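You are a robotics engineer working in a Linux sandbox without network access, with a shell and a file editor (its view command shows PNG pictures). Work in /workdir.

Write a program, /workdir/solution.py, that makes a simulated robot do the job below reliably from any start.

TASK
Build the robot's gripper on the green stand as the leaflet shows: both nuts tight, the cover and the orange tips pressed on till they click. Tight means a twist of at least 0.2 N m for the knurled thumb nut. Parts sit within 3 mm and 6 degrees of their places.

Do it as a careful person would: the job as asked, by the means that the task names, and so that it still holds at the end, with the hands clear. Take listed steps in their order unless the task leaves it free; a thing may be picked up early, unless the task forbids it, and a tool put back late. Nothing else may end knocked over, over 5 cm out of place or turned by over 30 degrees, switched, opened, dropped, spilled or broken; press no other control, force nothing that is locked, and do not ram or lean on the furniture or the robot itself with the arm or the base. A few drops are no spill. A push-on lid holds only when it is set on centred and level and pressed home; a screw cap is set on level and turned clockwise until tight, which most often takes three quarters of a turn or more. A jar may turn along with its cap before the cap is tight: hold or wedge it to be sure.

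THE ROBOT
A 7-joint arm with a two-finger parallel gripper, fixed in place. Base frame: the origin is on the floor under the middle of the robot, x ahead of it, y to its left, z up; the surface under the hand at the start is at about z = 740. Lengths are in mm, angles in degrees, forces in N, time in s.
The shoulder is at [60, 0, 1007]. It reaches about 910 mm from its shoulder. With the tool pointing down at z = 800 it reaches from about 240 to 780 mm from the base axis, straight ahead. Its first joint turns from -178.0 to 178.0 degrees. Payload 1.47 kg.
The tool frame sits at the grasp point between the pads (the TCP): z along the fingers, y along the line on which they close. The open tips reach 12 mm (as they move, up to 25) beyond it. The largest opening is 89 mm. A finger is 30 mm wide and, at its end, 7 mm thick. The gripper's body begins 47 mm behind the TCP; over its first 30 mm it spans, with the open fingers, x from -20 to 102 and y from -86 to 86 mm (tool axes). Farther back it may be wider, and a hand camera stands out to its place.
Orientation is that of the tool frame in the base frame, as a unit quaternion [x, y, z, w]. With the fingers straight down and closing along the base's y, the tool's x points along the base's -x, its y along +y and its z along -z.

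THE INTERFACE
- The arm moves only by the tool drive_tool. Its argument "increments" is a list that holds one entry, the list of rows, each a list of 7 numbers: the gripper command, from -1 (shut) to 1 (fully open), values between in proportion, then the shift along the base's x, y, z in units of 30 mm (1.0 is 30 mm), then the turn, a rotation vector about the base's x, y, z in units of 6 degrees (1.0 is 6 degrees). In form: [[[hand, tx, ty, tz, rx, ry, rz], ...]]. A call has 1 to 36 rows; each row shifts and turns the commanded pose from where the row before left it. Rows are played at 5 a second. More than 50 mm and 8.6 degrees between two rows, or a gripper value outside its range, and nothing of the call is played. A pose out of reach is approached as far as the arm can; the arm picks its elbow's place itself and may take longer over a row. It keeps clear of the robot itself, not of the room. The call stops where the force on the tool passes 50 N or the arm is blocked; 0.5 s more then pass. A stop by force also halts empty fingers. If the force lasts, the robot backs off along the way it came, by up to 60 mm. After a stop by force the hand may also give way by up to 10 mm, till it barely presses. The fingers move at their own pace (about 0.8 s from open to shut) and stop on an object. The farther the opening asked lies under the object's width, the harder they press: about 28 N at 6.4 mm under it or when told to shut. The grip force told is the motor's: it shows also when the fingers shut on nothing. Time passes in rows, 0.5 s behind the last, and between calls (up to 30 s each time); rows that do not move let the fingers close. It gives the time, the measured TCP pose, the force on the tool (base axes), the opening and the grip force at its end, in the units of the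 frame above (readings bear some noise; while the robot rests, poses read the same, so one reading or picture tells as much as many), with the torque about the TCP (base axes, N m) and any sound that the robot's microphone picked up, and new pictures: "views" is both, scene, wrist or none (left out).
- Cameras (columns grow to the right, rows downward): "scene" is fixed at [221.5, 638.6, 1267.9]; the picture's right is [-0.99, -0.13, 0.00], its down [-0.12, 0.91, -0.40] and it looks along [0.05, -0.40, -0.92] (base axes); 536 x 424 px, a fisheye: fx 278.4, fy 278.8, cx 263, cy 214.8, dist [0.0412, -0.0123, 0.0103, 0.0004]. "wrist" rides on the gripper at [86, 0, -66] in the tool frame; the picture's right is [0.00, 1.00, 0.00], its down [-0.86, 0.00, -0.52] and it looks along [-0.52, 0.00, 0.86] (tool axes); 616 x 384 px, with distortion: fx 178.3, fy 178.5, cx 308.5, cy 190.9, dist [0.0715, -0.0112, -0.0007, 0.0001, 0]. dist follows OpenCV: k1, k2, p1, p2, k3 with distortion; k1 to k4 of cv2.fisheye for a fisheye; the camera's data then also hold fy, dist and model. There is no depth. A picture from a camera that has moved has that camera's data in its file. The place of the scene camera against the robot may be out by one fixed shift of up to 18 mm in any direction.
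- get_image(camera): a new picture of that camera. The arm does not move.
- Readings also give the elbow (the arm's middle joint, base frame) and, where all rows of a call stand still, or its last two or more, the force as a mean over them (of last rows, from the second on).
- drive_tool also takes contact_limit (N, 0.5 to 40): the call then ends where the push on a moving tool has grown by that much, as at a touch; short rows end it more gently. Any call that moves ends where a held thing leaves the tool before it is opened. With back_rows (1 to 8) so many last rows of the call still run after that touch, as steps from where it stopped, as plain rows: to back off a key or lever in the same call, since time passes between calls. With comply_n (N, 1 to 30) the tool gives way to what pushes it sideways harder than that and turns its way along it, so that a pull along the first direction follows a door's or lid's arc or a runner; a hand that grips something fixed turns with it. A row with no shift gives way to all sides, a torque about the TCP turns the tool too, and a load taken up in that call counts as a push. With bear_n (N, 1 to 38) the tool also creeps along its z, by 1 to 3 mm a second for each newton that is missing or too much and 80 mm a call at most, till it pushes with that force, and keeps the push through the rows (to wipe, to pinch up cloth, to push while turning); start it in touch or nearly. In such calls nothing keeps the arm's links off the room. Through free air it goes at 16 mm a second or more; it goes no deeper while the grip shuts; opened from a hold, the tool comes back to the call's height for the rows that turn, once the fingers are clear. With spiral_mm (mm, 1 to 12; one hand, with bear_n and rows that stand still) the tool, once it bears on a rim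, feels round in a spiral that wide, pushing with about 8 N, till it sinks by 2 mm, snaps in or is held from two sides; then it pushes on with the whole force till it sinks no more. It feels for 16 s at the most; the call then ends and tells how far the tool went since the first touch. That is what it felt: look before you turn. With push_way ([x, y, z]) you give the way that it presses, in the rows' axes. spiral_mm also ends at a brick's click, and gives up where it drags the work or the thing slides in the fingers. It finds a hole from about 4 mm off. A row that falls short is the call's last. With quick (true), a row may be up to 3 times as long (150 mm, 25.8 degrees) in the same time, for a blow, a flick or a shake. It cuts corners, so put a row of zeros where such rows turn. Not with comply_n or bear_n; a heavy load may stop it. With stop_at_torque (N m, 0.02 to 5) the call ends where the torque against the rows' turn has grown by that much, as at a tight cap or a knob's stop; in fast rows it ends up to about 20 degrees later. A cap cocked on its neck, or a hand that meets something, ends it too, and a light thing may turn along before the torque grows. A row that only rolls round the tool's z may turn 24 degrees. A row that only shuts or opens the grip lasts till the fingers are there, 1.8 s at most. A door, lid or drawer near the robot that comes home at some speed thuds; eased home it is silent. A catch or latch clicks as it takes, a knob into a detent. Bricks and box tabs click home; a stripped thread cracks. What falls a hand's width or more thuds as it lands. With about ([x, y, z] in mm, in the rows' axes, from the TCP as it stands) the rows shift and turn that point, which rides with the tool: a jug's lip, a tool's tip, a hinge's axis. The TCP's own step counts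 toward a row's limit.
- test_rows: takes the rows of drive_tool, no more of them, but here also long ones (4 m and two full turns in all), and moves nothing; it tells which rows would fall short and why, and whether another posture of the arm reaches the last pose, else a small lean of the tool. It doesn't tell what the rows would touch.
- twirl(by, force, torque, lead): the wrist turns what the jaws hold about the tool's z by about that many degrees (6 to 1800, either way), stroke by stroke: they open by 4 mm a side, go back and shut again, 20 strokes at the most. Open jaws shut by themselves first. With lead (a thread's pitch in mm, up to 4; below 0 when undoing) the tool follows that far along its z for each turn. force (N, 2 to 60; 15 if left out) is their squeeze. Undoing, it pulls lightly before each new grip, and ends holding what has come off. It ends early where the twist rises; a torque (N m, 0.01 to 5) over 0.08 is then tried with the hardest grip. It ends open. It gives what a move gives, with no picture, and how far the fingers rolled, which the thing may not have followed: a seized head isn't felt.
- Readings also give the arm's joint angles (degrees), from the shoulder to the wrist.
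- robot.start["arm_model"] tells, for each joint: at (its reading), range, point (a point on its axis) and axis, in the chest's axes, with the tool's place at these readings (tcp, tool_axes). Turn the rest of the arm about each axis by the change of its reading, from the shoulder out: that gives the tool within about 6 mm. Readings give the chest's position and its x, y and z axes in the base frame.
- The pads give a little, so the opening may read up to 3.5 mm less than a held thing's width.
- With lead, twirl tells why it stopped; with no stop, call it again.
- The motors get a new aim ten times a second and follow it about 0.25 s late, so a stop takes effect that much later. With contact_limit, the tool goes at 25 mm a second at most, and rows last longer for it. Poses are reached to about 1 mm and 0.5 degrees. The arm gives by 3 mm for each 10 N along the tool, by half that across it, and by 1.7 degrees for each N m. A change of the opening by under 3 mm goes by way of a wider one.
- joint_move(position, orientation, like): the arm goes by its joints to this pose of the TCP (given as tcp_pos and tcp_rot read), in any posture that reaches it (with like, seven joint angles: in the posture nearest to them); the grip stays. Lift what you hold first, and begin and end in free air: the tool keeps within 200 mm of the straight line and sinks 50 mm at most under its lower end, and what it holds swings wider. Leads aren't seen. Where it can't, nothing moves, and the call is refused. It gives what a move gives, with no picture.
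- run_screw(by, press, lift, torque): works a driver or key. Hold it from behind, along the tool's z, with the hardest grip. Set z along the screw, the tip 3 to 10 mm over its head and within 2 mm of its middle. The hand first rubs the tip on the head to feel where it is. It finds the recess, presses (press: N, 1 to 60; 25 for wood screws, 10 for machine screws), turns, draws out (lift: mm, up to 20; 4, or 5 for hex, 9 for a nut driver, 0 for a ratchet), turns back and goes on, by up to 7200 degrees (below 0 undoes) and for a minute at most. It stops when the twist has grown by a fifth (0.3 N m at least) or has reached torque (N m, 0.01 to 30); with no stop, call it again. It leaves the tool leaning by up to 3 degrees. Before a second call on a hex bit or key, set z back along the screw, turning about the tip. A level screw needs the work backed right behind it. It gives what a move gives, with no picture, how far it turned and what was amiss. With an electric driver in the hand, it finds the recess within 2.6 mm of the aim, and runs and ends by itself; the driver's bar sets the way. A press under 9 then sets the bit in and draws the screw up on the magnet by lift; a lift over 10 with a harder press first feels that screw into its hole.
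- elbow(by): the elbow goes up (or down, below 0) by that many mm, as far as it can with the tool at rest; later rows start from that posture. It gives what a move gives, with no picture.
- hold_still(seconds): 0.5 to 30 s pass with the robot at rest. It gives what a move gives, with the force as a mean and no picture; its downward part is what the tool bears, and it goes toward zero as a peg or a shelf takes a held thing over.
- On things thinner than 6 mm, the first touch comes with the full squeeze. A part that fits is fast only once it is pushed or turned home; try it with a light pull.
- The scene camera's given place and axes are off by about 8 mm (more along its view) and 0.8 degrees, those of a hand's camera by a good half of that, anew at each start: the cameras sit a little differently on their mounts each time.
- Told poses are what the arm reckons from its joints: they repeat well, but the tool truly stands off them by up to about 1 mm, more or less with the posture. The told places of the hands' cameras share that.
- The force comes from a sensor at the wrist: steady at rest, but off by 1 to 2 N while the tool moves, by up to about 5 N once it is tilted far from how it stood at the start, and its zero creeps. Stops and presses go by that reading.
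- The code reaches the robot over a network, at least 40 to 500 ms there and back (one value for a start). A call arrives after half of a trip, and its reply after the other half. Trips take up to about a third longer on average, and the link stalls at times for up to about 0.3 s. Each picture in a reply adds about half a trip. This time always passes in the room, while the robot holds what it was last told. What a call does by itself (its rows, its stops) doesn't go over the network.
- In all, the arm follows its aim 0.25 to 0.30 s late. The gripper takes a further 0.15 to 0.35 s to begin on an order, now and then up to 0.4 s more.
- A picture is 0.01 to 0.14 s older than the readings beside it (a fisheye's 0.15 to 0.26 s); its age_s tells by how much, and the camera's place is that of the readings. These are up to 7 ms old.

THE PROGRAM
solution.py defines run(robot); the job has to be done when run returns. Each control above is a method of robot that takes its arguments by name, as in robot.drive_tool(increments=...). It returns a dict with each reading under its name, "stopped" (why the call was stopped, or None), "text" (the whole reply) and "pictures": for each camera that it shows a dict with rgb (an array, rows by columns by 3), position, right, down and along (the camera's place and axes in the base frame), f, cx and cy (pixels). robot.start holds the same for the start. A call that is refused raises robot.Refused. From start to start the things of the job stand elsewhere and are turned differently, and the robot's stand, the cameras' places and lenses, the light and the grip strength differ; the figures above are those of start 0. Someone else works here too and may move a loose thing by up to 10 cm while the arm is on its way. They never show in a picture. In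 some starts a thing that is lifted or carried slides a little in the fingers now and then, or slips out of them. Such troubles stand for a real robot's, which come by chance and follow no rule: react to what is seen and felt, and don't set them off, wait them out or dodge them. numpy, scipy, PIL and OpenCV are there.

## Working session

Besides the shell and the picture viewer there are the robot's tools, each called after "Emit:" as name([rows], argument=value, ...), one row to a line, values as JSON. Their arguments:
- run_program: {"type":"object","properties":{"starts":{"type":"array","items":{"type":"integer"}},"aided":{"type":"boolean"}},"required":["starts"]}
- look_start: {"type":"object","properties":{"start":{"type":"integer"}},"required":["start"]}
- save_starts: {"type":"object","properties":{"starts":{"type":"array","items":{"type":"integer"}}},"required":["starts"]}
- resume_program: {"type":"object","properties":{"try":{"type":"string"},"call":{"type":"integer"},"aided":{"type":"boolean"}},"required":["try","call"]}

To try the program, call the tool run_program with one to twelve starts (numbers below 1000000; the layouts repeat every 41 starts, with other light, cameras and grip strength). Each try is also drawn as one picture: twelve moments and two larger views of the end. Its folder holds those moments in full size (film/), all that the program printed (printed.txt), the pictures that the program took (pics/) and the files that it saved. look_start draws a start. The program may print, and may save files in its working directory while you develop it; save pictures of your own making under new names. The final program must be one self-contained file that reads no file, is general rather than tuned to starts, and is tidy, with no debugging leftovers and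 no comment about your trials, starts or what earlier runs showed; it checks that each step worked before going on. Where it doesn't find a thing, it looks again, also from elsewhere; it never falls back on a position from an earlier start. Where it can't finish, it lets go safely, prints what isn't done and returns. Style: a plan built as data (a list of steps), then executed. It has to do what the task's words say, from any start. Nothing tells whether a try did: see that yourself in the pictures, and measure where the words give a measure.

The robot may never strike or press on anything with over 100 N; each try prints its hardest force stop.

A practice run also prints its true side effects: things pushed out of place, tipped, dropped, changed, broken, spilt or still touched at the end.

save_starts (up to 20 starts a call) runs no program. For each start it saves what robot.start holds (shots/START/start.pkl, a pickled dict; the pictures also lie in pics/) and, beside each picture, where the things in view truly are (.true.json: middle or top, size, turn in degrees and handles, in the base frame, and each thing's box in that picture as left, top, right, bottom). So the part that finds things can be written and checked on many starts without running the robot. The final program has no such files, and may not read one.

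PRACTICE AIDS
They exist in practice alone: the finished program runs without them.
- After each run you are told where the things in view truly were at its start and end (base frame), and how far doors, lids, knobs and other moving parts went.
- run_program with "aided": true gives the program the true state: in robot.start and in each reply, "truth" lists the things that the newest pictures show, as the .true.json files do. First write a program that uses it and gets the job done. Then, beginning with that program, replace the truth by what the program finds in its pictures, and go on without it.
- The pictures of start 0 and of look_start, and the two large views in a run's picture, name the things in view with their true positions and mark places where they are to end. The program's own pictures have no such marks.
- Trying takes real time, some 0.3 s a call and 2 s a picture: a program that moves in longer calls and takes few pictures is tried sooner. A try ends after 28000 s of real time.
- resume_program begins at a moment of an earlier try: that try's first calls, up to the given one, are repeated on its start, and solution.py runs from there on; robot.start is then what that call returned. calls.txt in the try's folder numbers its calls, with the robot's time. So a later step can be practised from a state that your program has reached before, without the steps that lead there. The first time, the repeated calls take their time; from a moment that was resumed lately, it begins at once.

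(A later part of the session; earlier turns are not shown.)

```bash
cd /workdir/dev; cat g_bench.py f_parts.py
```

```text
from f_parts import *
# ---------------------------------------------------------------- the bench

FAINT, SURE, CLEAR = 0.2, 0.3, 0.42     # grades for the share of a thing's edges that pictures confirm


@dataclass(eq=False)
class Sighting:
    pose: np.ndarray = None
    score: float = 0.0
    length: float = 0.0     # of the edges in view, in pixels

    @property
    def merit(self):
        """Decides between sightings of one thing: the more of it they explain, the better."""
        return self.score * np.sqrt(self.length)


@dataclass(eq=False)
class Thing:
    shape: Shape
    pose: np.ndarray
    kind: Kind = None
    step: Step = None       # the step in which it has been fitted

    @property
    def middle(self):
        return carried(self.pose, self.shape.middle)

    @property
    def top(self):
        return carried(self.pose, self.shape.corners)[:, 2].max()

    def distance(self, points):
        return self.shape.distance(carried(inverse(self.pose), points))

    def hides(self, points, eye):
        back = inverse(self.pose)
        return self.shape.hides(carried(back, points), carried(back, eye))

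    def covers(self, ground, margin):
        """Which points of the bench top lie under this thing or within a margin of it."""
        covered = norm(ground - self.middle) < self.shape.radius + 20
        covered[covered] = np.minimum(*(self.distance(ground[covered] + z * UP) for z in (6, 16))) < margin
        return covered


def best_patches(yaws, step, layers):
    """The cells and yaws at which rectangles collect most of their maps; layers are (map, half size, centre)."""
    reach = int(max(norm(np.add(half, np.abs(centre))) for _, half, centre in layers) / step) + 1
    offsets = ground_grid(*[np.arange(-reach, reach + 1) * step] * 2)
    scores = []
    for yaw in yaws:
        local = carried(level(yaw=-yaw), offsets)[..., :2]
        scores.append(sum(cv2.filter2D(np.float32(values), -1, np.float32((np.abs(local - centre) < half).all(-1)),
                                       borderType=cv2.BORDER_CONSTANT) for values, half, centre in layers))
    best, turn = np.max(scores, axis=0), np.argmax(scores, axis=0)
    peaks = sorted(zip(*np.nonzero(best == ndimage.maximum_filter(best, 11))), key=lambda cell: -best[cell])
    return [(cell, yaws[turn[cell]]) for cell in peaks[:4]]


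def find_stand(view):
    """How clearly one picture shows the stand, and the stand's pose."""
    grid = ground_grid(*[np.arange(-700, 701, 5.0)] * 2) + [*view.eye[:2], TABLE + 15]
    green, wood, grey = (view.shows(colour, grid) * 1.0 for colour in ("green", "wood", "grey"))
    near_green = cv2.boxFilter(green, -1, (51, 51), normalize=False) > 25
    layers = [(2 * green - 2.5 * wood - ~near_green, (125, 50), (0, 0)), (0.1 * grey - 2 * green, (100, 28), (0, 0)),
              (0.5 * wood, (145, 70), (0, 0))]
    sightings = []
    for cell, yaw in best_patches(range(0, 180, 4), 5, layers):
        where = refine(STAND, scan(STAND, level(z=TABLE), [view], grid[cell], 24, 3, yaw + np.arange(-8, 9, 2)), [view])
        share, length = support(STAND, where, [view])
        sightings.append((near_green[cell] * share * length / (length + 150), where))
    return max(sightings, key=lambda pair: pair[0])


class Bench:
    """What stands where. Its frame is the stand's, with y pointing away from the robot."""
    CELL = 4.0

    def __init__(self, stand):
        self.frame = stand
        self.things = [Thing(STAND, stand)]
        self.leaflet, self.room = None, []
        self.doubted = []       # parts that turned out not to be there, or not to lie that way
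        self.local = ground_grid(np.arange(-720, 721, self.CELL), np.arange(-400, 481, self.CELL))
        self.grid = carried(stand, self.local)
        self.top = self.bare = np.ones(self.grid.shape[:2], bool)

    def map_room(self, views):
        """Finds the leaflet and the bench's edges; beyond its ends and its back, walls are assumed."""
        wood = np.any([view.shows("wood", self.grid) for view in views], axis=0)
        self.bare = ndimage.binary_opening(wood, iterations=2)
        x, y = self.local[..., 0], self.local[..., 1]
        left, right = x[0, self.bare.sum(0) > 30][[0, -1]]
        front, back = y[self.bare.sum(1) > 30, 0][[0, -1]]
        covered = np.where(self.bare, -1.0, 1.0) * (y > 10) * (np.abs(x) < 400) * ~self.things[0].covers(self.grid, 4)
        layers = [(2 * covered, (210, 16), (0, 16)), (-covered, (230, 26), (0, 6))]
        cell, yaw = best_patches(range(-20, 21), self.CELL, layers)[0]
        leaflet = scan(LEAFLET, level(z=TABLE), views, self.grid[cell], 24, 2, bearing(self.frame[:, 0]) + yaw + np.arange(-2, 2.1))
        walls = (level(left, 0, 0, 180), level(right), level(0, back, 0, 90))
        self.leaflet = Thing(LEAFLET, refine(LEAFLET, leaflet, views))
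        self.room = [self.leaflet] + [Thing(WALL, self.frame @ wall) for wall in walls]
        self.top = (y > front) & ~np.any([thing.covers(self.grid, 0) for thing in self.room], axis=0)

    def clearance(self, points, ignore=None, limit=30.0):
        """How far points stay from everything above the bench top, up to a limit."""
        least, low, high = limit, points.min(0), points.max(0)
        for thing in self.things + self.room:
            if thing is not ignore and norm(thing.middle - thing.middle.clip(low, high)) < thing.shape.radius + least:
                local = carried(inverse(thing.pose), points)
                near = local[(np.abs(local - thing.shape.middle) < thing.shape.size / 2 + least).all(1)]
                if len(near):
                    least = max(0.0, min(least, thing.shape.distance(near).min()))
        return least

    def parts(self, kind):
        return [thing for thing in self.things if thing.kind is kind]

    def loose(self, kind):
        return [part for part in self.parts(kind) if not part.step]

    def pending(self, steps):
        return [step for step in steps if not any(thing.step is step for thing in self.things)]

    def riders(self):
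        """The topmost fitted part of each jaw."""
        fitted = sorted((thing for thing in self.things if thing.step and thing.step.jaw), key=lambda thing: thing.top)
        return list({part.step.jaw: part for part in fitted}.values())

    def neighbours(self, point, ignore=None):
        return [thing for thing in self.things
                if thing is not ignore and norm(thing.middle - point) < thing.shape.radius + 60]

    def around(self, point, radius):
        return norm((self.grid - point)[..., :2]) < radius

    def cell(self, points):
        index = np.round((carried(inverse(self.frame), points) - self.local[0, 0]) / self.CELL).astype(int)
        return index[..., 1].clip(0, len(self.grid) - 1), index[..., 0].clip(0, len(self.grid[0]) - 1)

    def nearest_views(self, views, point, count):
        """The pictures that show a point best."""
        around = point + 20 * np.array([[0, 0, 0], [1, 0, 0], [-1, 0, 0], [0, 1, 0], [0, -1, 0]])

        def merit(view):
            sight = view.eye - point
            shown = view.open[view.cells(view.project(around))] & ~self.leaflet.hides(around, view.eye)
            return shown.mean() ** 2 * sight[2] / norm(sight) ** 2

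        return sorted(views, key=merit, reverse=True)[:count]

    def colour_share(self, views, colour, points, free):
        """For each point, the share of the pictures that show a colour there in front of free bench top."""
        hits, total = 0, 0.1
        for view in views:
            sight = view.eye - points
            behind = points - sight * (points[:, 2:] - TABLE) / sight[:, 2:]
            cells = view.cells(view.project(points))
            shown = view.open[cells] & free[self.cell(behind)] & ~self.leaflet.hides(points, view.eye)
            weight = shown * (sight[:, 2] / norm(sight)) ** 3
            hits, total = hits + weight * view.colours[colour][cells], total + weight
        return hits / total

    def seeds(self, kind, views, area, rests):
        """Places in an area, outside the known things, where the kind's colour gathers; the likeliest first."""
        free = self.top & ~np.any([thing.covers(self.grid, 4) for thing in self.things], axis=0)
        area = area & free
        blur = (4 if kind.colour == "grey" else kind.shape.size[:2].min() / 4) / self.CELL
        score = np.zeros(area.shape)
        for height in {top + rest[2, 3] if rest[2, 2] > 0.99 else round(carried(rest, kind.shape.middle)[2])
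                       for rest in rests for top in kind.tops}:
            layer = np.zeros(area.shape)
            layer[area] = self.colour_share(views, kind.colour, self.grid[area] + height * UP, free)
            score = np.maximum(score, cv2.GaussianBlur(layer, (0, 0), blur))
        peaks = (score == ndimage.maximum_filter(score, 9)) & (score > 0.25)
        prominence = score - 0.6 * cv2.GaussianBlur(score, (0, 0), 5 * blur)
        return list(self.grid[peaks][np.argsort(-prominence[peaks])][:16 if kind.colour in ("grey", "brass") else 5])

    def ledges(self, point):
        """Places on the level faces of known things where something dropped at a point may have landed."""
        offsets = ground_grid(*[np.arange(-40, 41, 4.0)] * 2).reshape(-1, 3)
        ground, steps = offsets + [*point[:2], TABLE], np.arange(0, 160.0)
        heights = np.zeros(len(ground))
        for thing in self.neighbours(point):
            inside = thing.distance(ground[:, None] + np.outer(steps, UP)) < 0.5
            heights = np.maximum(heights, (inside * steps).max(1))
        patches = np.column_stack([np.round(offsets[:, :2] / 28), heights])
        faces = [(patches == patch).all(1) for patch in np.unique(patches, axis=0) if 0 < patch[2] < point[2] - TABLE]
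        return [ground[face].mean(0) + heights[face][0] * UP for face in faces if face.sum() > 9]

    def rate(self, kind, where, views, freedom=None, ignore=None):
        """Fits a kind near a pose, and grades the support that the pictures lend it."""
        middle = carried(where, kind.shape.middle)
        views, others = self.nearest_views(views, middle, 5), self.neighbours(middle, ignore) + [self.leaflet]
        freedom = freedom or (FLAT if kind.symmetry or 5 < tilt_of(where) < 175 else SLIDE)
        where = refine(kind.shape, where, views, freedom, others=others)
        share, length = support(kind.shape, where, views, others)
        return Sighting(where, share * length / (length + 30), length)

    def nearby(self, part, views, yaws, reach):
        """The best sighting of a known part turned by one of some angles and shifted by up to a distance."""
        poses = [nudged(part.pose, part.middle, [0, 0, 0, 0, 0, yaw]) for yaw in yaws]
        shifts = ground_grid(*[np.arange(-reach, reach + 1, 2.0)] * 2).reshape(-1, 3)
        seen = self.rate(part.kind, best_shifted(part.shape, poses, views, shifts), views, ignore=part)
        return seen if seen.score > CLEAR and self.has_room(part.kind, seen.pose, part) else Sighting()

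    def relocate(self, part, views):
        """A sighting of a known part: where it was, unless it shows much better the other way round or close by."""
        seen = self.rate(part.kind, part.pose, views, ignore=part)
        flipped = self.nearby(part, views, [180], 20) if part.kind.symmetry == 360 else Sighting()
        moved = self.nearby(part, views, range(-15, 16, 5), 46) if seen.score < CLEAR else Sighting()
        if moved.score > seen.score + 0.2:
            seen = moved
        return flipped if flipped.merit > 1.12 * seen.merit else seen

    def drift(self, part, view):
        """How far a fitted part has slid along the stand, measured against the stand; None if it does not show."""
        along = self.frame[:3, 0]
        where = refine(STAND, self.frame, [view], others=self.things[1:]) @ part.step.place
        shifts = np.outer(np.arange(-10, 10.1, 0.5), along)
        shifted = best_shifted(part.shape, [where], [view], shifts, self.neighbours(part.middle, part))
        seen = self.rate(part.kind, shifted, [view], SLIDE, part)
        return (seen.pose - where)[:3, 3] @ along if seen.score > FAINT else None

    def has_room(self, kind, where, ignore=None):
        inner = carried(where, kind.shape.filling[:100])
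        others = [thing for thing in self.neighbours(where[:3, 3], ignore) if (kind, thing.kind) != (DOWEL, HOLDER)]
        return all(np.mean(thing.distance(inner) < -1.5) < 0.04 for thing in others + self.room)

    def candidates(self, kind, views, seeds, rests):
        """Sightings of a kind about some places, in each of some resting poses."""
        rated = []
        for seed, rest in product(seeds, rests):
            near = self.nearest_views(views, seed + 20 * UP, 4)
            period = kind.symmetry if abs(rest[2, 2]) > 0.99 else 360
            yaws = np.arange(0, period or 1, min(12, 220 / kind.shape.radius))
            half = np.clip(0.7 * kind.shape.radius, 15, 40)
            where = scan(kind.shape, raised(rest, seed[2]), near, seed, half, 2.5, yaws)
            rated.append(self.rate(kind, where, views))
        return rated

    def leaning(self, kind, sighting, views):
        """A sighting fitted anew for a part that leans on something next to it."""
        if self.clearance(carried(sighting.pose, part_points(kind))) > 8:
            return sighting
        middle = carried(sighting.pose, kind.shape.middle)
        turns = product(range(-24, 25, 12), range(-24, 25, 12), (-8, 0, 8))
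        shifts = np.array(list(product(range(-8, 9, 2), range(-8, 9, 2), range(-8, 13, 2))))
        poses = [nudged(sighting.pose, middle, [0, 0, 0, *turn]) for turn in turns]
        where = best_shifted(kind.shape, poses, self.nearest_views(views, middle, 4), shifts)
        fitted = self.rate(kind, where, views, FREE)
        points = carried(fitted.pose, part_points(kind))
        propped = points[:, 2].min() > TABLE - 2.5 and self.clearance(points) < 4
        return replace(fitted, score=fitted.score - 0.05) if propped else sighting

    def enter(self, kind, where):
        """Adds a loose part; a cover that lies raised on nothing known has its rest under it."""
        lifted = kind.lift and abs(carried(where, kind.shape.corners)[:, 2].min() - TABLE - kind.lift) < 2
        if lifted and self.clearance(carried(where, part_points(kind))) > 3:
            self.things.append(Thing(COVER_REST, level(*where[:2, 3], TABLE, bearing(where[:, 0]))))
        self.things.append(Thing(kind.shape, where, kind))

    def dowel_seats(self):
        return [holder.pose @ seat for holder in self.parts(HOLDER) for seat in DOWEL_SEATS]

    def search(self, kind, count, views, area, grade=SURE):
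        """Finds things of a kind that stand on an area as they were laid out, until there are so many."""
        if len(self.parts(kind)) >= count:
            return
        rests = [level(z=kind.lift)]
        rated = ([self.rate(kind, seat, views) for seat in self.dowel_seats()] if kind is DOWEL
                 else self.candidates(kind, views, self.seeds(kind, views, area, rests), rests))
        for sighting in sorted(rated, key=lambda sighting: -sighting.score):
            if len(self.parts(kind)) < count and sighting.score > grade and self.has_room(kind, sighting.pose):
                self.enter(kind, sighting.pose)

    def follow_holder(self, views, area):
        """Keeps track of the block that the dowel pins stand in."""
        for holder in self.parts(HOLDER):
            if area[self.cell(holder.middle)] and self.relocate(holder, views).score < SURE:
                self.things.remove(holder)
        self.search(HOLDER, 1, views, area)

    def sight(self, kind, views, point, area, seats):
        """The likeliest sighting of a part lost at a point: on an area, on what stands there, or in some seats."""
        views = [view.without(view.outline(thing.shape, thing.pose, self.neighbours(thing.middle, thing))
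                              for thing in self.things) for view in views]
        rests = resting_poses(kind) + [level(z=kind.lift)] * (kind.lift > 0)
        seated = [self.rate(kind, seat, views) for seat in seats]
        rated = self.candidates(kind, views, self.seeds(kind, views, area, rests), rests)
        if not any(each.score > 1.2 * CLEAR and self.has_room(kind, each.pose) for each in rated):
            rated += self.candidates(kind, views, self.ledges(point), resting_poses(kind))
        rated += [self.leaning(kind, each, views) for each in sorted(rated, key=lambda each: -each.score)[:4]]
        rated = [replace(each, score=each.score * 0.7 ** self.doubts(kind, each.pose))
                 for each in seated + rated if each in seated or self.has_room(kind, each.pose)]
        best = max(rated, key=lambda each: each.score, default=Sighting())
        rivals = [each for each in rated if each.score > 0.8 * best.score
                  and norm(carried(each.pose, kind.shape.middle) - carried(best.pose, kind.shape.middle)) < 10]
        return max(rivals, key=lambda each: each.merit, default=best)

    def doubts(self, kind, where):
        return sum(part.kind is kind and mismatch(kind, part.pose, where) < 5 for part in self.doubted)

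    def free_spots(self, part, shoulder):
        """Bare places within easy reach that leave room around a part; the best first."""
        taken = np.any([thing.covers(self.grid, 0) for thing in self.things if thing is not part], axis=0)
        room = ndimage.distance_transform_edt(self.top & (self.bare | part.covers(self.grid, 9)) & ~taken) * self.CELL
        merit = (np.minimum(room - part.shape.radius, 55) - 0.03 * norm(self.grid - part.middle)
                 - 0.5 * (np.abs(norm((self.grid - shoulder)[..., :2]) - 500) - 130).clip(0))
        peaks = merit == ndimage.maximum_filter(merit, 15)
        return self.grid[peaks][np.argsort(-merit[peaks])][:5]
from e_arm import *
# ---------------------------------------------------------------- the parts and the plan

@dataclass(frozen=True)
class Grip:
    """Two faces of a part to pinch, turned from its y axis; the heights of the pinch and of the fingertips."""
    turn: tuple
    width: float
    pinch: float
    tips: float


ACROSS, ALONG, ENDWISE = (0, 0, 0), (0, 0, 90), (90, 0, 0)


@dataclass(eq=False)
class Kind:
    name: str
    shape: Shape
    colour: str
    tops: tuple                 # heights of the faces that show its colour from above
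    symmetry: int               # it looks the same after this many degrees; 0 if it is round
    grips: tuple = ()
    reversible: bool = False    # it may be used upside down
    mirror: bool = False        # its sides are so shiny that they hardly show
    lift: float = 0.0           # how high above the bench it is laid out


DOWEL = Kind("dowel pin", dowel_shape(), "grey", (34,), 0,
             (Grip(ACROSS, 12, 26, 18), Grip(ENDWISE, 34, 17, 13)), reversible=True, mirror=True)
RING = Kind("centring ring", ring_shape(), "brass", (14, 28), 0,
            (Grip(ACROSS, 28, 22, 17), Grip(ENDWISE, 28, 14, 7)), reversible=True)
HOUSING = Kind("housing", housing_shape(), "black", (10, 26), 180, (Grip(ACROSS, 56, 28, 15),))
NUT = Kind("thumb nut", nut_shape(), "grey", (36,), 0,
           (Grip(ACROSS, 25.5, 32, 27.5), Grip(ACROSS, 25.5, 24, 18), Grip(ENDWISE, 36, 18, 11)))
PINION = Kind("pinion", pinion_shape(), "brass", (13,), 0,
              (Grip(ACROSS, 20, 8, 2.5), Grip(ACROSS, 20, 11, 7)), reversible=True)
JAW = Kind("jaw", jaw_shape(), "grey", (13, 43), 360,
           (Grip(ACROSS, 20, 32, 22), Grip(ALONG, 16, 32, 22), Grip(ACROSS, 42.6, 8, 2), Grip(ENDWISE, 43.5, 21.7, 15)))
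COVER = Kind("cover", cover_shape(), "blue", (8,), 180, (Grip(ACROSS, 56, 5, 1.5),), reversible=True, lift=12)
FINGER = Kind("finger", finger_shape(), "grey", (40, 62), 360,
              (Grip(ACROSS, 30, 30, 20), Grip(ALONG, 26, 18, 10), Grip(ACROSS, 30, 40, 33)))
TIP = Kind("orange tip", tip_shape(), "orange", (22,), 180,
           (Grip(ACROSS, 30, 14, 6), Grip(ALONG, 18, 14, 6), Grip(ACROSS, 30, 19, 16.2), Grip(ALONG, 18, 19, 16.2),
            Grip(ENDWISE, 22, 11, 4)))
HOLDER = Kind("dowel block", holder_shape(), "blue", (17,), 180)
CHUCK = Kind("collet chuck", chuck_shape(), "grey", (58, 98), 0)

STAND = stand_shape()
COVER_REST = plain_shape(oblong(42, 72), 11.5)
LEAFLET = leaflet_shape()
WALL = plain_shape(span(2, 400, -2000, 2000), 1000, span(-28, 400, -2000, 2000))
DOWEL_SEATS = (level(-24, 0, 5), level(24, 0, 5))


@dataclass(eq=False)
class Step:
    """A part's place in the stand's frame, the height at which it first meets the assembly, and how it is fixed."""
    kind: Kind
    place: np.ndarray
    entry: float
    fixing: str = "seat"
    jaw: str = None         # the jaw with which it slides along the housing

    @property
    def depth(self):
        return self.entry - self.place[2, 3]


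PLAN = [
    Step(DOWEL, level(-35.8, 0, 16), 30),
    Step(DOWEL, level(35.8, 0, 16), 30),
    Step(RING, level(0, 0, 16), 30),
    Step(HOUSING, level(0, 0, 30), 50),
    Step(NUT, level(-85, 0, 40), 48, "screw"),
    Step(NUT, level(85, 0, 40), 48, "screw"),
    Step(PINION, level(0, 0, 56), 76.5),
    Step(JAW, level(-36, 0, 56), 70, jaw="left"),
    Step(JAW, level(36, 0, 56, 180), 70, jaw="right"),
    Step(COVER, level(0, 0, 70), 99.5, "click"),
    Step(FINGER, level(-36, 0, 81.5), 99.5, jaw="left"),
    Step(FINGER, level(36, 0, 81.5, 180), 99.5, jaw="right"),
    Step(TIP, level(-30, 0, 129.4), 143.5, "click", jaw="left"),
    Step(TIP, level(30, 0, 129.4), 143.5, "click", jaw="right"),
]


def twins(kind, where, step=15):
    """The poses in which a part looks the same as in this one; a round one is turned in steps."""
    turns = [level(yaw=yaw) for yaw in range(0, 360, kind.symmetry or step)]
    if kind.reversible:
        turns += [turn @ pose(2 * kind.shape.middle * UP, (0, 180, 0)) for turn in turns]
    return where @ np.array(turns)


def mismatch(kind, one, other):
    """How far apart two poses of a part are, at its farthest corner."""
    corners = np.column_stack([kind.shape.corners, np.ones(len(kind.shape.corners))])
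    return np.linalg.norm((twins(kind, one, 5) - other) @ corners.T, axis=1).max(1).min()


@lru_cache(maxsize=None)
def part_points(kind):
    return skin(kind.shape.solids, 8)


@lru_cache(maxsize=None)
def resting_poses(kind):
    """The ways in which a part can lie on a level face at height zero, upright first."""
    planes = ConvexHull(kind.shape.corners).equations
    centre = kind.shape.filling.mean(0)
    rests = [np.eye(4)]
    for *normal, offset in planes:
        normal = np.array(normal)
        foot = centre - (normal @ centre + offset) * normal
        if (planes[:, :3] @ foot + planes[:, 3]).max() > 0.01:
            continue
        if not kind.symmetry:
            normal = np.array([norm(normal[:2]), 0, normal[2]])
        axis = np.cross(normal, -UP) + [0, 1e-9, 0]
        rest = pose(turn=axis / norm(axis) * angle_between(normal, -UP))
        rest[:3, 3] = -carried(rest, kind.shape.middle) * [1, 1, 0] - offset * UP
        if all(angle_between(twin[2, :3], rest[2, :3]) > 20 for other in rests for twin in twins(kind, other)):
            rests.append(rest)
    return rests


@lru_cache(maxsize=None)
def tipped_poses(kind, limit):
    """Poses in which a part stands on an edge of its foot, tipped by up to a limit and so little that it falls back."""
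    corners, centre = kind.shape.corners, kind.shape.filling.mean(0)
    poses = []
    for side in range(0, kind.symmetry or 1, 90):
        overhang = ((corners[corners[:, 2] < 0.1] - centre) @ heading(side)).max()
        tipped = pose(turn=heading(side + 90) * min(limit, 0.55 * np.degrees(np.arctan2(overhang, centre[2]))))
        poses.append(raised(tipped, -carried(tipped, corners)[:, 2].min()))
    return poses
```

```bash
cd /workdir/dev; cat e_arm.py h_grasp.py
```

```text
from d_view import *
# ---------------------------------------------------------------- the arm

DOWN = pose(turn=(0, 180, 0))


def tool_pose(at, yaw, lean=(0, 0, 0)):
    """The tool pointing down with its camera opposite the yaw's heading, then leant by a level rotation vector."""
    return pose(at, lean) @ level(yaw=yaw) @ DOWN


def lean_toward(direction, angle):
    """The lean that swings the fingertips toward a heading."""
    return heading(direction - 90) * angle


def yaw_of(tool):
    return np.degrees(np.arctan2(-tool[..., 1, 0] - tool[..., 0, 1], tool[..., 1, 1] - tool[..., 0, 0]))


def split(tool):
    """The yaw and lean of a tool pose."""
    axis = np.cross(-UP, tool[:3, 2])
    return yaw_of(tool), axis / max(norm(axis), 1e-9) * angle_between(-UP, tool[:3, 2])


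class Arm:
    """Moves and readings. Every move is sent as steps from the measured pose."""

    def __init__(self, robot):
        self.robot = robot
        self.reading = robot.start
        self.shoulder = np.array(robot.start["chest position"]) + robot.start["arm_model"]["point"][0]
        self.camera = Camera(robot.start["pictures"]["wrist"])
        self.order = self.opening
        self.clicks = 0

    @property
    def tool(self):
        return pose(self.reading["tcp_pos"], Rotation.from_quat(self.reading["tcp_rot"]).as_rotvec(degrees=True))

    @property
    def opening(self):
        return self.reading["grip_width"]

    @property
    def push(self):
        return self.reading["wrist_force"][2]

    @property
    def stop(self):
        return self.reading["stopped"] or ""

    @property
    def joints(self):
        return self.reading["joint angles"]

    def azimuth(self, point):
        return bearing(point - self.shoulder)

    def distance(self, point):
        return norm(point[:2] - self.shoulder[:2])

    def spin(self, tool):
        """The last joint's angle for a tool pose, with the elbow up."""
        return wrapped(self.azimuth(tool[..., :3, 3]) - 180 - yaw_of(tool))

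    def line(self, start, goal, pace=40.0, spin=None):
        """Evenly spaced poses after the start up to the goal.

        The tool turns the short way or, if the last joint's angle at the start is given, the way that it allows."""
        (yaw0, lean0), (yaw1, lean1) = split(start), split(goal)
        turn, shift = wrapped(yaw1 - yaw0), goal[:3, 3] - start[:3, 3]
        if spin is not None:
            swing = wrapped(self.azimuth(goal[:3, 3]) - self.azimuth(start[:3, 3]))
            turn += 360 * round((swing + spin + wrapped(self.spin(start) - spin) - self.spin(goal) - turn) / 360)
        count = int(max(norm(shift) / pace, (abs(turn) + norm(lean1 - lean0)) / 7)) + 1
        return [tool_pose(start[:3, 3] + shift * t, yaw0 + turn * t, lean0 + (lean1 - lean0) * t)
                for t in np.arange(1, count + 1) / count]

    def wrist(self, tools):
        """Where the wrist joint is for tool poses: behind the tool and off its axis."""
        at, axis = tools[..., :3, 3], tools[..., :3, 2]
        outward = heading(self.azimuth(at))
        offset = outward - axis * (axis * outward).sum(-1, keepdims=True)
        return at - 247 * axis - 76 * offset / (norm(offset)[..., None] + 1e-9)

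    def strain(self, tools):
        """How awkward tool poses are for the arm; infinite where they are not well within reach."""
        wrist = self.wrist(tools)
        stretch, spin = norm(wrist - self.shoulder), np.abs(self.spin(tools))
        lean = angle_between(tools[..., :3, 2], -UP)
        within = (stretch > 168) & (stretch < 628) & (lean < 76) & (spin < 150) & (wrist[..., 2] > TABLE + 75)
        cost = 0.05 * (lean + np.maximum(spin - 105, 0) + np.maximum(stretch - 605, 0)) + 0.004 * spin
        return np.where(within, cost, np.inf)

    def shortfall(self, poses):
        """Which of some poses in a row the robot says it would not reach."""
        tested = poses[::-(len(poses) // 36 + 1)][::-1]
        verdict = self.robot.test_rows(increments=[self.rows(tested)]).get("would fall short", "")
        short = np.zeros(len(tested), bool)
        short[[int(row) - 1 for row in re.findall(r"\d+", verdict.split("(")[0])]] = True
        return short

    def rows(self, poses):
        grip = float(np.clip(self.order / 44.5 - 1, -1, 1))
        return [[grip, *map(float, (b - a)[:3, 3] / 30), *map(float, turn_of(b @ inverse(a)) / 6)]
                for a, b in zip([self.tool, *poses], poses)]

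    def take(self, reading):
        """Takes in a reply; false if the move was stopped."""
        self.reading = reading
        self.clicks += any(sound in str(reading.get("heard")) for sound in ("snap", "click"))
        return not reading["stopped"]

    def follow(self, poses, **options):
        rows = self.rows(poses)
        return all(self.take(self.robot.drive_tool(increments=[rows[first:first + 36]], **options))
                   for first in range(0, len(rows), 36))

    def move(self, goal, pace=40.0, **options):
        return self.follow(self.line(self.tool, goal, pace), **options)

    def swing(self, goal):
        """A move in which the wrist may turn a long way."""
        return self.follow(self.line(self.tool, goal, spin=self.joints[6]))

    def rise(self, height, pace=12.0):
        return self.move(raised(self.tool, height), pace)

    def sink(self, depth, limit, pace=2.5):
        """Goes straight down; false if it met a push of the limit on the way."""
        return self.move(raised(self.tool, -depth), pace, contact_limit=limit)

    def align(self, goal, point):
        """Takes a pose, and corrects until a point given in the tool frame is where that pose puts it."""
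        for attempt in range(5):
            aim = goal.copy()
            askew = norm(turn_of(goal @ inverse(self.tool))) > 0.5
            if not askew:
                aim[:3, :3] = self.tool[:3, :3]
            aim[:3, 3] += carried(goal, point) - carried(aim, point)
            error = (aim - self.tool)[:3, 3]
            if norm(error[:2]) < 0.5 + 0.15 * attempt and abs(error[2]) < 0.9 and (not askew or attempt > 1):
                break
            if not self.move(aim, 10):
                return False
        return norm(carried(goal, point) - carried(self.tool, point)) < 2.5

    def stay(self, rows, **options):
        return self.follow([self.tool] * rows, **options)

    def grip(self, opening):
        self.order = opening
        self.stay(1)

    def twirl(self, **options):
        """Turns what the fingers hold, stroke by stroke; gives how far they rolled."""
        self.take(self.robot.twirl(**options))
        self.order = self.opening
        return abs(self.reading["fingers rolled"])

    def look(self):
        self.stay(2, views="wrist")
        return View(self.reading, self.camera)

    def raise_elbow(self):
        with suppress(self.robot.Refused):
            self.take(self.robot.elbow(by=300))

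    def untwist(self, stand):
        """Brings the arm back to its plain posture; if raising the elbow is not enough, high in front of the stand."""
        if abs(self.joints[2]) > 35:
            self.raise_elbow()
        if max(abs(self.joints[2]), abs(self.joints[4])) > 80:
            outward = float(self.azimuth(stand[:3, 3]))
            hub = stand[:3, 3] - 130 * heading(outward) + 300 * UP
            self.rise(hub[2] - self.tool[2, 3], 25)
            self.move(tool_pose(hub, yaw_of(self.tool)))
            plain = Rotation.from_matrix(tool_pose(hub, outward - 180)[:3, :3]).as_quat()
            with suppress(self.robot.Refused):
                self.take(self.robot.joint_move(position=hub.tolist(), orientation=plain.tolist(),
                                                like=[outward, 10, 0, 110, 0, 60, 0]))
from g_bench import *
# ---------------------------------------------------------------- choosing grasps and routes

COMING = ((14, 0), (8, 1.5), (28, 2))       # how much wider than a part the hand opens, and what that costs
LEAVING = ((10, 0), (6, 1))
WRIST = skin(plain_shape(disc(60, corners=8), 120).solids, 25) - 60 * UP


@dataclass(eq=False)
class Hold:
    """The tool's pose in the frame of a part: as it comes, and once the pads have squared the part up."""
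    approach: np.ndarray
    tool: np.ndarray
    width: float
    square: bool            # it is firm and exact enough for fitting the part
    cost: float


@dataclass
class Stance:
    """A part's pose, and how far the hand opens around it there."""
    cost: float = np.inf
    where: np.ndarray = None
    opening: int = 0


@dataclass
class Grasp:
    hold: Hold
    pick: Stance
    put: Stance
    direct: bool = False    # the part goes straight to its place, not to a spot where it is gripped anew

    @property
    def cost(self):
        return self.hold.cost + self.pick.cost + self.put.cost


@lru_cache(maxsize=None)
def holds(kind):
    """All ways to hold a kind, the plainest first: tilted in the pads' plane, shifted, shallow or askew."""
    tilts = [0] + [sign * tilt for tilt in (*range(10, 91, 8), 100, 112, 135, 158) for sign in (1, -1)]
    sides = (0, 180) if kind.symmetry == 360 else (0,)
    variants = [*product((0, -5, 5, -10, 10), (False, True), [0]), *product((0, -10, 10), [False], (-10, 10, -20, 20))]
    found = []
    for (rank, grip), side, tilt, (shift, shallow, skew) in product(enumerate(kind.grips), sides, tilts, variants):
        depth = min(grip.pinch - grip.tips, 2.5 if shallow else 7 if tilt else np.inf)
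        pinch = level(z=grip.pinch, yaw=side) @ pose(turn=grip.turn) @ pose(turn=(0, tilt, 0)) @ DOWN
        back = level(shift, 0, depth - tip_reach(grip.width))
        lean = pose(turn=(skew, 0, 0)) @ level(z=np.tan(np.radians(abs(skew))) * grip.width / 4)
        cost = 1.5 * rank + bool(tilt) + 0.04 * shift ** 2 + 7 * shallow + 0.8 * abs(skew)
        square = abs(tilt) < 40 and not (shallow or skew or grip.turn == ENDWISE)
        found.append(Hold(pinch @ lean @ back, pinch @ back, grip.width, square, cost))
    return sorted(found, key=lambda hold: hold.cost)


class Planner:
    """Finds poses and paths in which the hand is within reach and clear of what stands on the bench."""

    def __init__(self, arm, bench):
        self.arm, self.bench = arm, bench
        self.shunned = []       # tool poses that have not worked

    def crowding(self, points, ignore=None):
        """Zero for points with ample room at their sides, infinite for points that touch something."""
        if self.bench.clearance(points, ignore, 2) < 1:
            return np.inf
        return 0.2 * (7 - self.bench.clearance(points + 6 * UP, ignore, 7)) ** 2

    def stance(self, part, tool, width, poses, slacks, bound=np.inf):
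        """The best of a part's poses for a tool pose in its frame, if it costs less than a bound."""
        best = Stance(bound)
        tools = np.reshape(poses, (-1, 4, 4)) @ tool
        lowest = (tools[:, 2, :3] @ hand_corners(round(width)).T).min(1) + tools[:, 2, 3]
        if lowest.max(initial=0) < TABLE + 1:
            return Stance()
        strains = np.where(lowest > TABLE + 1, self.arm.strain(tools), np.inf)
        for other in self.shunned:
            alike = (tools[:, :3, :3] * other[:3, :3]).sum((1, 2)) > 2.9
            strains += 25 * (alike & (norm((tools - other)[:, :2, 3]) < 25))
        for index, (slack, extra) in product(np.argsort(strains)[:np.sum(strains < bound)], slacks):
            opening, cost = round(width + slack), strains[index] + extra
            if cost < best.cost and part.shape.distance(carried(tool, hand_points(opening))).min() > 1:
                hand = carried(tools[index], np.vstack([hand_points(opening), hand_points(round(width))]))
                cost += self.crowding(np.vstack([hand, self.arm.wrist(tools[index]) + WRIST]), part)
                if cost < best.cost:
                    best = Stance(cost, poses[index], opening)
        return best if best.opening else Stance()

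    def transfer(self, part, options, sources, targets, bound=np.inf):
        """The cheapest grasp among some holds that takes a part from one of some poses to one of some others."""
        best = None
        for hold in options:
            if hold.cost < bound:
                pick = self.stance(part, hold.approach, hold.width, sources, COMING, bound - hold.cost)
                if pick.opening:
                    put = self.stance(part, hold.tool, hold.width, targets, LEAVING, bound - hold.cost - pick.cost)
                    if put.opening:
                        best = Grasp(hold, pick, put)
                        bound = best.cost
        return best

    def parking(self, part, rests):
        """Poses at free spots in which a part may be put down in some resting poses."""
        poses = np.array([level(*spot, yaw) @ rest for spot in self.bench.free_spots(part, self.arm.shoulder)
                          for rest in rests for yaw in range(0, 360, 30)]).reshape(-1, 4, 4)
        return poses[[self.bench.clearance(carried(where, part_points(part.kind)), part, 12) > 10 for where in poses]]

    def grasp(self, part, step, place):
        """The best way to take a part to its place, or else to a spot where it can be gripped better."""
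        kind, options = part.kind, holds(part.kind)
        picks, places = twins(kind, part.pose), twins(kind, place)
        square = options[:1] if step.fixing == "screw" else [hold for hold in options if hold.square]
        direct = self.transfer(part, square, [pick for pick in picks if tilt_of(pick) < 3], places)
        if part.step:
            return direct and replace(direct, direct=True)
        detour = 7 + min(self.stance(part, options[0].tool, options[0].width, places, LEAVING).cost, 20)
        gain = direct.cost - detour if direct else np.inf
        parked = self.transfer(part, options, picks, self.parking(part, [np.eye(4)]), gain) if gain > 0 else None
        if direct:
            return parked or replace(direct, direct=True)
        return parked if parked and parked.cost < 22 else self.righting(part, parked)

    def righting(self, part, fallback):
        """A grasp that sets a fallen part down nearly upright, or lays it where it is easier to stand up."""
        kind, options = part.kind, holds(part.kind)
        picks, standing = twins(kind, part.pose), self.parking(part, [np.eye(4), *tipped_poses(kind, 30)])
        choices = [(fallback, 0), (self.transfer(part, options, picks, standing), 3)]
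        sides = [rest for rest in resting_poses(kind) if 80 < tilt_of(rest) < 120]
        same = [rest for rest in sides if any(angle_between(rest[2, :3], pick[2, :3]) < 10 for pick in picks)]
        lying = np.array([twin for where in self.parking(part, same or sides) for twin in twins(kind, where, 90)])
        stand_up = self.transfer(part, options, lying, standing, 30)
        if stand_up:
            choices.append((self.transfer(part, options, picks, twins(kind, stand_up.pick.where)), stand_up.cost + 2))
        rated = [(grasp.cost + later, grasp) for grasp, later in choices if grasp]
        return min(rated, key=lambda pair: pair[0])[1] if rated else self.transfer(part, options, picks, lying)

    def headroom(self, tool, points, floor):
        """How far a pose has to rise for its points to clear everything; infinite if that does not help."""
        points = carried(tool, points)
        for lift in max(0, TABLE + floor - points[:, 2].min()) + np.arange(0, 200, 10):
            if self.bench.clearance(points + lift * UP, limit=12) > 10:
                return lift
        return np.inf

    def path(self, corners, points, floor):
        """Straight legs through some poses, raised over whatever is in the way; None if that does not help."""
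        poses, spin = [self.arm.tool], self.arm.joints[6]
        for corner in corners:
            poses += self.arm.line(poses[-1], corner, 25, spin)
            spin = self.arm.spin(corner)
        lifts = [0] + [self.headroom(tool, points, floor) for tool in poses[1:-1]] + [0]
        if not np.isfinite(lifts).all():
            return None
        heights = ndimage.maximum_filter1d([tool[2, 3] + lift for tool, lift in zip(poses, lifts)], 3)
        heights = (heights - 15 * np.abs(np.subtract.outer(*[range(len(poses))] * 2))).max(1)
        poses = [raised(tool, height - tool[2, 3]) for tool, height in zip(poses, heights)]
        return self.arm.line(self.arm.tool, poses[0], 14) + poses[1:] + self.arm.line(poses[-1], corners[-1], 14)

    def route(self, goal, points, floor):
        """Poses to a goal that keep points of the tool frame clear and above a floor: directly, or by the stand's front."""
        ends = (self.arm.tool, goal)
        hub = carried(self.bench.frame, np.array([0, -90, 0])) * [1, 1, 0] + (ends[0] + goal)[2, 3] / 2 * UP
        swung = [level(yaw=self.arm.azimuth(hub) - self.arm.azimuth(end[:3, 3])) @ end for end in ends]
        detours = [[], [tool_pose(hub, *split(end)) for end in swung], [tool_pose(hub, *split(end)) for end in ends],
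                   [tool_pose(hub, split(end)[0]) for end in swung]]
        best, fewest = None, np.inf
        for detour in detours:
            poses = self.path(detour + [goal], points, floor)
            short = self.arm.shortfall(poses) if poses else [True]
            if not short[-1] and sum(short) < fewest:
                best, fewest = poses, sum(short)
            if not fewest:
                break
        return best

    def viewpoint(self, eye, spin=0):
        """A tool pose with the wrist at some spin that puts the camera near a point, looking down; or None."""
        arm, outward = self.arm, self.arm.azimuth(eye)
        lean = lean_toward(outward, np.clip((arm.distance(eye) - 400) / 6, 0, 31))
        tool = tool_pose((0, 0, 0), outward - 180 - spin, lean)
        tool[:3, 3] = eye - carried(tool, WRIST_CAMERA)
        tool[:3, 3] += heading(outward) * max(0, 280 - arm.distance(tool[:3, 3]))
        inward = (self.bench.frame - tool)[:3, 3] * [1, 1, 0] - heading(outward) * 150
        for share in np.arange(0, 0.6, 0.1):
            trial = level(*inward * share) @ tool
            if np.isfinite(arm.strain(trial)) and self.bench.clearance(carried(trial, hand_points(8))) > 25:
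                return trial
        return None

    def fingertips_on(self, part):
        """The tool pose and the opening with which the fingertips rest on a part's top."""
        corners = carried(part.pose, part.shape.corners)
        crown = corners[corners[:, 2] > part.top - 1].mean(0)
        options = [(tool_pose(crown + tip_reach(opening) * UP, bearing(part.pose[:, 0]) + yaw), opening)
                   for opening in (1, 12) for yaw in range(0, 360, 90)]

        def cost(tool, opening):
            hand = carried(raised(tool, 2), hand_points(opening))
            return self.arm.strain(tool) + self.crowding(hand, part) + 0.3 * opening

        return min(options, key=lambda option: cost(*option))
```

```bash
cd /workdir/dev; cat hook.py lg.sh t_ins.py tr.py; cat /tmp/ed1.py; ls ../runs | tail -30; grep -l "pop" ../runs/*/log.txt
```

```text
import pickle as _pk, time as _tm, builtins as _bi, traceback as _tb
_run = run
_log = open('log.txt', 'w', buffering=1)
_J = {}
def _say(*a):
    _bi.print(*a, file=_log)
def print(*a):
    _say('##', *a)
    if not str(a[0]).startswith(' '): _bi.print(*a)
def _loc(m):
    j = _J.get('job')
    if j is None or j.bench is None: return m[:3, 3].round(1).tolist()
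    q = inverse(j.bench.frame) @ m
    return '%s y%.1f t%.1f' % (q[:3, 3].round(1).tolist(), bearing(q[:, 0]), min(tilt_of(q), 180 - tilt_of(q)))
_KEYS = {'dowel pin': 'dowel pin', 'centring ring': 'centring ring', 'housing': 'housing', 'thumb nut': 'thumb nut', 'pinion': 'pinion', 'jaw': 'jaw', 'cover': 'gripper cover', 'finger': 'gripper finger', 'orange tip': 'grip tip'}
def _truth(kind, where):
    j = _J['job']; c = carried(where, kind.shape.middle)
    ts = [t for t in j.arm.reading.get('truth') or [] if _KEYS.get(kind.name, '?') in t['name']]
    if not ts: return ''
    t = min(ts, key=lambda t: norm(np.array(t['centre']) - c)); p = kind.symmetry or 1e-6
    return 'TRUTH d%s yaw%.1f tilt%s' % ((j.bench.frame[:3, :3].T @ (np.array(t['centre']) - c)).round(1).tolist(), wrapped((t['yaw'] - bearing(where[:, 0])) * 360 / p) * p / 360, t.get('tilt'))
class _Robot:
    def __init__(s, r): s.r = r; s.start = r.start; s.Refused = r.Refused; s.n = 0
    def __getattr__(s, name):
        def call(**k):
            r = getattr(s.r, name)(**k); s.n += 1
            extra = [l[:150] for l in r['text'].split('\n') if not l.startswith(('time', 'tcp_', 'wrist_f', 'ft_t', 'grip_w', 'finger_f', 'joint', 'elbow', 'chest', 'mean f', 'stops so'))]
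            if 'tcp_pos' in r:
                T = pose(r['tcp_pos'], Rotation.from_quat(r['tcp_rot']).as_rotvec(degrees=True))
                _say(s.n, r['time'], name[:5], len(k['increments'][0]) if 'increments' in k else '', {a: b for a, b in k.items() if a not in ('increments', 'push_way')} or '', _loc(T), 'F', r['wrist_force'], 'w', r['grip_width'], 'j%d,%d,%d' % tuple(r['joint angles'][2::2]), ' | '.join(extra))
            if r.get('pictures'):
                _pk.dump({a: (({'wrist': dict(b['wrist'])}) if a == 'pictures' else b) for a, b in r.items()}, open('v%03d.pkl' % s.n, 'wb'))
            return r
        return call
def _wrap(cls, name, after):
    old = getattr(cls, name)
    def new(self, *a, **k):
        out = old(self, *a, **k)
        try: after(self, out, *a)
        except Exception: _say(_tb.format_exc())
        return out
    setattr(cls, name, new)
def _state(j, tag):
    b = j.bench
    _pk.dump(dict(frame=b.frame, mount=j.arm.camera.mount, wood=j.arm.camera.wood, bare=b.bare, top=b.top, room=[t.pose for t in b.room], held=j.held, load=j.load and j.load.kind.name,
                  things=[(t.kind.name if t.kind else 'stand' if t.shape is STAND else 'rest', t.pose, t.step and PLAN.index(t.step)) for t in b.things]), open('s%03d%s.pkl' % (j.robot.n, tag), 'wb'))
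_wrap(Job, '__init__', lambda j, o, r: _J.update(job=j))
_wrap(Job, 'take_stock', lambda j, o: ([_say('## thing', t.kind.name, _loc(t.pose)) for t in j.bench.things if t.kind], _state(j, '')))
def _pt(kind, w): return '%s y%.0f t%.0f' % (carried(inverse(_J['job'].bench.frame) @ w, kind.shape.middle).round(1).tolist(), bearing((inverse(_J['job'].bench.frame) @ w)[:, 0]), tilt_of(w))
_wrap(Bench, 'relocate', lambda b, o, part, views: _say('## relocate', part.kind.name, round(o.score, 2), (o.pose - part.pose)[:3, 3].round(1).tolist(), _truth(part.kind, o.pose)))
_wrap(Bench, 'sight', lambda b, o, kind, *a: (_state(_J['job'], ''), _say('## sight', kind.name, round(o.score, 2), *(() if o.pose is None else (_pt(kind, o.pose), _truth(kind, o.pose))))))
_wrap(Planner, 'grasp', lambda p, g, part, step, place: _say('## grasp', part.kind.name, _pt(part.kind, part.pose), g and 'direct %s lean %d/%d to t%d w%d h%.1f p%.1f q%.1f' % (g.direct, 180 - tilt_of(g.pick.where @ g.hold.approach), 180 - tilt_of(g.put.where @ g.hold.tool), tilt_of(g.put.where), g.hold.width, g.hold.cost, g.pick.cost, g.put.cost)))
_wrap(Planner, 'fingertips_on', lambda p, o, part: _say('## touch', part.kind.name, _loc(o[0]), o[1]))
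_wrap(Job, 'lose', lambda j, o, part, point: (_state(j, ''), _say('## lose', part.kind.name, carried(inverse(j.bench.frame), point).round().tolist())))
_wrap(Job, 'secure', lambda j, o, part, *a: (_say('## placed', part.kind.name, _truth(part.kind, part.pose)), _state(j, '')))
_wrap(Job, 'gap', lambda j, o, w: _say('## gap %.1f' % o, (_J['job'].bench.frame[:3, :3].T @ (j.arm.tool @ j.held - w)[:3, 3])[:2].round(1).tolist()))
def _true_x(part):
    j = _J['job']; tr = j.arm.reading.get('truth') or []
    ts = [t for t in tr if _KEYS[part.kind.name] in t['name']]; hs = [t for t in tr if 'housing' in t['name']]
    if not ts or not hs: return ''
    t = min(ts, key=lambda t: norm(np.array(t['centre']) - part.middle))
    return 'TRUE %.1f' % ((np.array(t['centre']) - hs[0]['centre']) @ j.bench.frame[:3, 0] - carried(part.step.place, part.shape.middle)[0])
_wrap(Bench, 'rate', lambda b, o, *a: _J.update(score=o.score))
_wrap(Bench, 'drift', lambda b, o, part, view: (_state(_J['job'], ''), _say('## drift', part.kind.name, part.step.jaw, o if o is None else round(o, 1), _true_x(part), 'score %.2f' % _J['score'])))
_fit = slipped_pose
def slipped_pose(shape, where, view):
    j = _J['job']; _state(j, ''); o = _fit(shape, where, view)
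    _say('## hand', j.load.kind.name, _truth(j.load.kind, where), 'tool x', (j.bench.frame[:3, :3].T @ view.tool[:3, 0]).round(1).tolist(), *(() if o is None else ('SLID', (o - where)[:3, 3].round(1).tolist(), _truth(j.load.kind, o), 'tilt %.0f' % tilt_of(o))))
    return o
def run(robot):
    t = _tm.process_time()
    try: _run(_Robot(robot))
    except Exception: print(_tb.format_exc())
    _say('cpu', _tm.process_time() - t)
#!/bin/bash
# lg.sh dir pattern before after : compact log excerpt
grep -v " test_" /workdir/runs/$1/log.txt | sed -e "s/stopped in row \([0-9]*\): the force on the tool changed.*/TOUCH row \1/" -e "s/; the commanded pose.*//" -e "s/{'views': 'wrist'}/LOOK/" -e "s/'contact_limit': /lim/" -e "s/ drive / /" | awk '!($3==1 && $4 ~ /^\[/ && $0 !~ /heard|stopped/ && lastw==$(NF-1)) {print} {if ($0 !~ /^##/) lastw=$(NF-1)}' | uniq | grep -E -m ${5:-1} -B$3 -A$4 "$2" | cut -c1-${W:-190}
import re,glob,sys
for kind in sys.argv[2:]:
  for f in sorted(glob.glob('../runs/%s_*/log.txt'%sys.argv[1])):
    on=False;o=[]
    for l in open(f):
        if l.startswith('## hand '+kind): on=True;o=[]
        elif on:
            m=re.match(r'## gap (\S+) \[(.*)\]',l)
            if m and (not o or o[-1]!=m[1]): o.append(m[1])
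            if 'bear_n' in l: o.append('SP' if 'spiral' in l else 'B')
            if 'contact_limit' in l: o.append('S%s'%re.search(r"limit': ([\d]+)",l)[1])
            if 'heard' in l: o.append('*')
            if l.startswith('## touch'): o.append('PRESS')
            if l.startswith('## drift'): o.append(l[3:-1])
            if l.startswith(('## placed','## Setback','## lose')): print(f.split('/')[2][9:],kind,' '.join(o),l[l.find('TRUTH')+6:-1] if 'TRUTH' in l else l[:60].strip()); on=False
from i_job import *
import pickle,glob,sys,time
from t_stand import draw
KINDS={k.name:k for k in (DOWEL,RING,HOUSING,NUT,PINION,JAW,COVER,FINGER,TIP,HOLDER,CHUCK)}
def rundir(r,s): return f'/workdir/runs/{r:03d}_start{s}'
def state(d,n=None):
    fs=sorted(glob.glob(d+'/s[0-9]*.pkl')); f=fs[0] if n is None else [f for f in fs if int(f.split('/')[-1][1:4])<=n][-1]
    z=pickle.load(open(f,'rb')); cam=Camera.__new__(Camera); cam.mount=z['mount']; cam.wood=z['wood']; cam.calibrated=True
    b=Bench(z['frame']); b.bare=z['bare']; b.top=z['top']; b.room=[Thing(sh,p) for sh,p in zip((LEAFLET,WALL,WALL,WALL),z['room'])]; b.leaflet=b.room[0]
    b.things=[Thing(STAND,p) if k=='stand' else Thing(COVER_REST,p) if k=='rest' else Thing(KINDS[k].shape,p,KINDS[k],PLAN[l] if type(l) is int else None) for k,p,l in z['things']]
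    return b,cam,z
def readings(d,lo=0,hi=9999): return {int(f[-7:-4]):pickle.load(open(f,'rb')) for f in sorted(glob.glob(d+'/v*.pkl')) if lo<=int(f[-7:-4])<=hi}
def bright(im): return (255*(im/255.)**0.65).astype(np.uint8)
def crop(v,items,p,half=70,scale=3):
    im=bright(draw(v,items,scale)); u=(v.project(p)+.5)*scale
    return cv2.getRectSubPix(im,(2*half*scale,)*2,tuple(u.tolist()))
import re
def sub(f,a,b,n=1):
    s=open(f).read(); assert s.count(a)>=1,(f,a); assert n!=1 or s.count(a)==1,(f,a,s.count(a)); open(f,'w').write(s.replace(a,b))
def between(f,a,b,new):
    s=open(f).read(); i=s.index(a); j=s.index(b,i) if b else len(s); open(f,'w').write(s[:i]+new+s[j:])
018_start106
018_start107
018_start108
018_start109
018_start110
018_start111
019_start103
019_start106
019_start109
019_start111
019_start112
019_start113
019_start114
019_start115
019_start116
019_start117
019_start118
019_start119
020_start114
020_start120
020_start121
020_start123
020_start124
020_start125
020_start126
020_start127
020_start128
020_start129
020_start130
020_start131
../runs/018_start101/log.txt
../runs/019_start119/log.txt
../runs/020_start120/log.txt
../runs/020_start121/log.txt
../runs/020_start128/log.txt
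```

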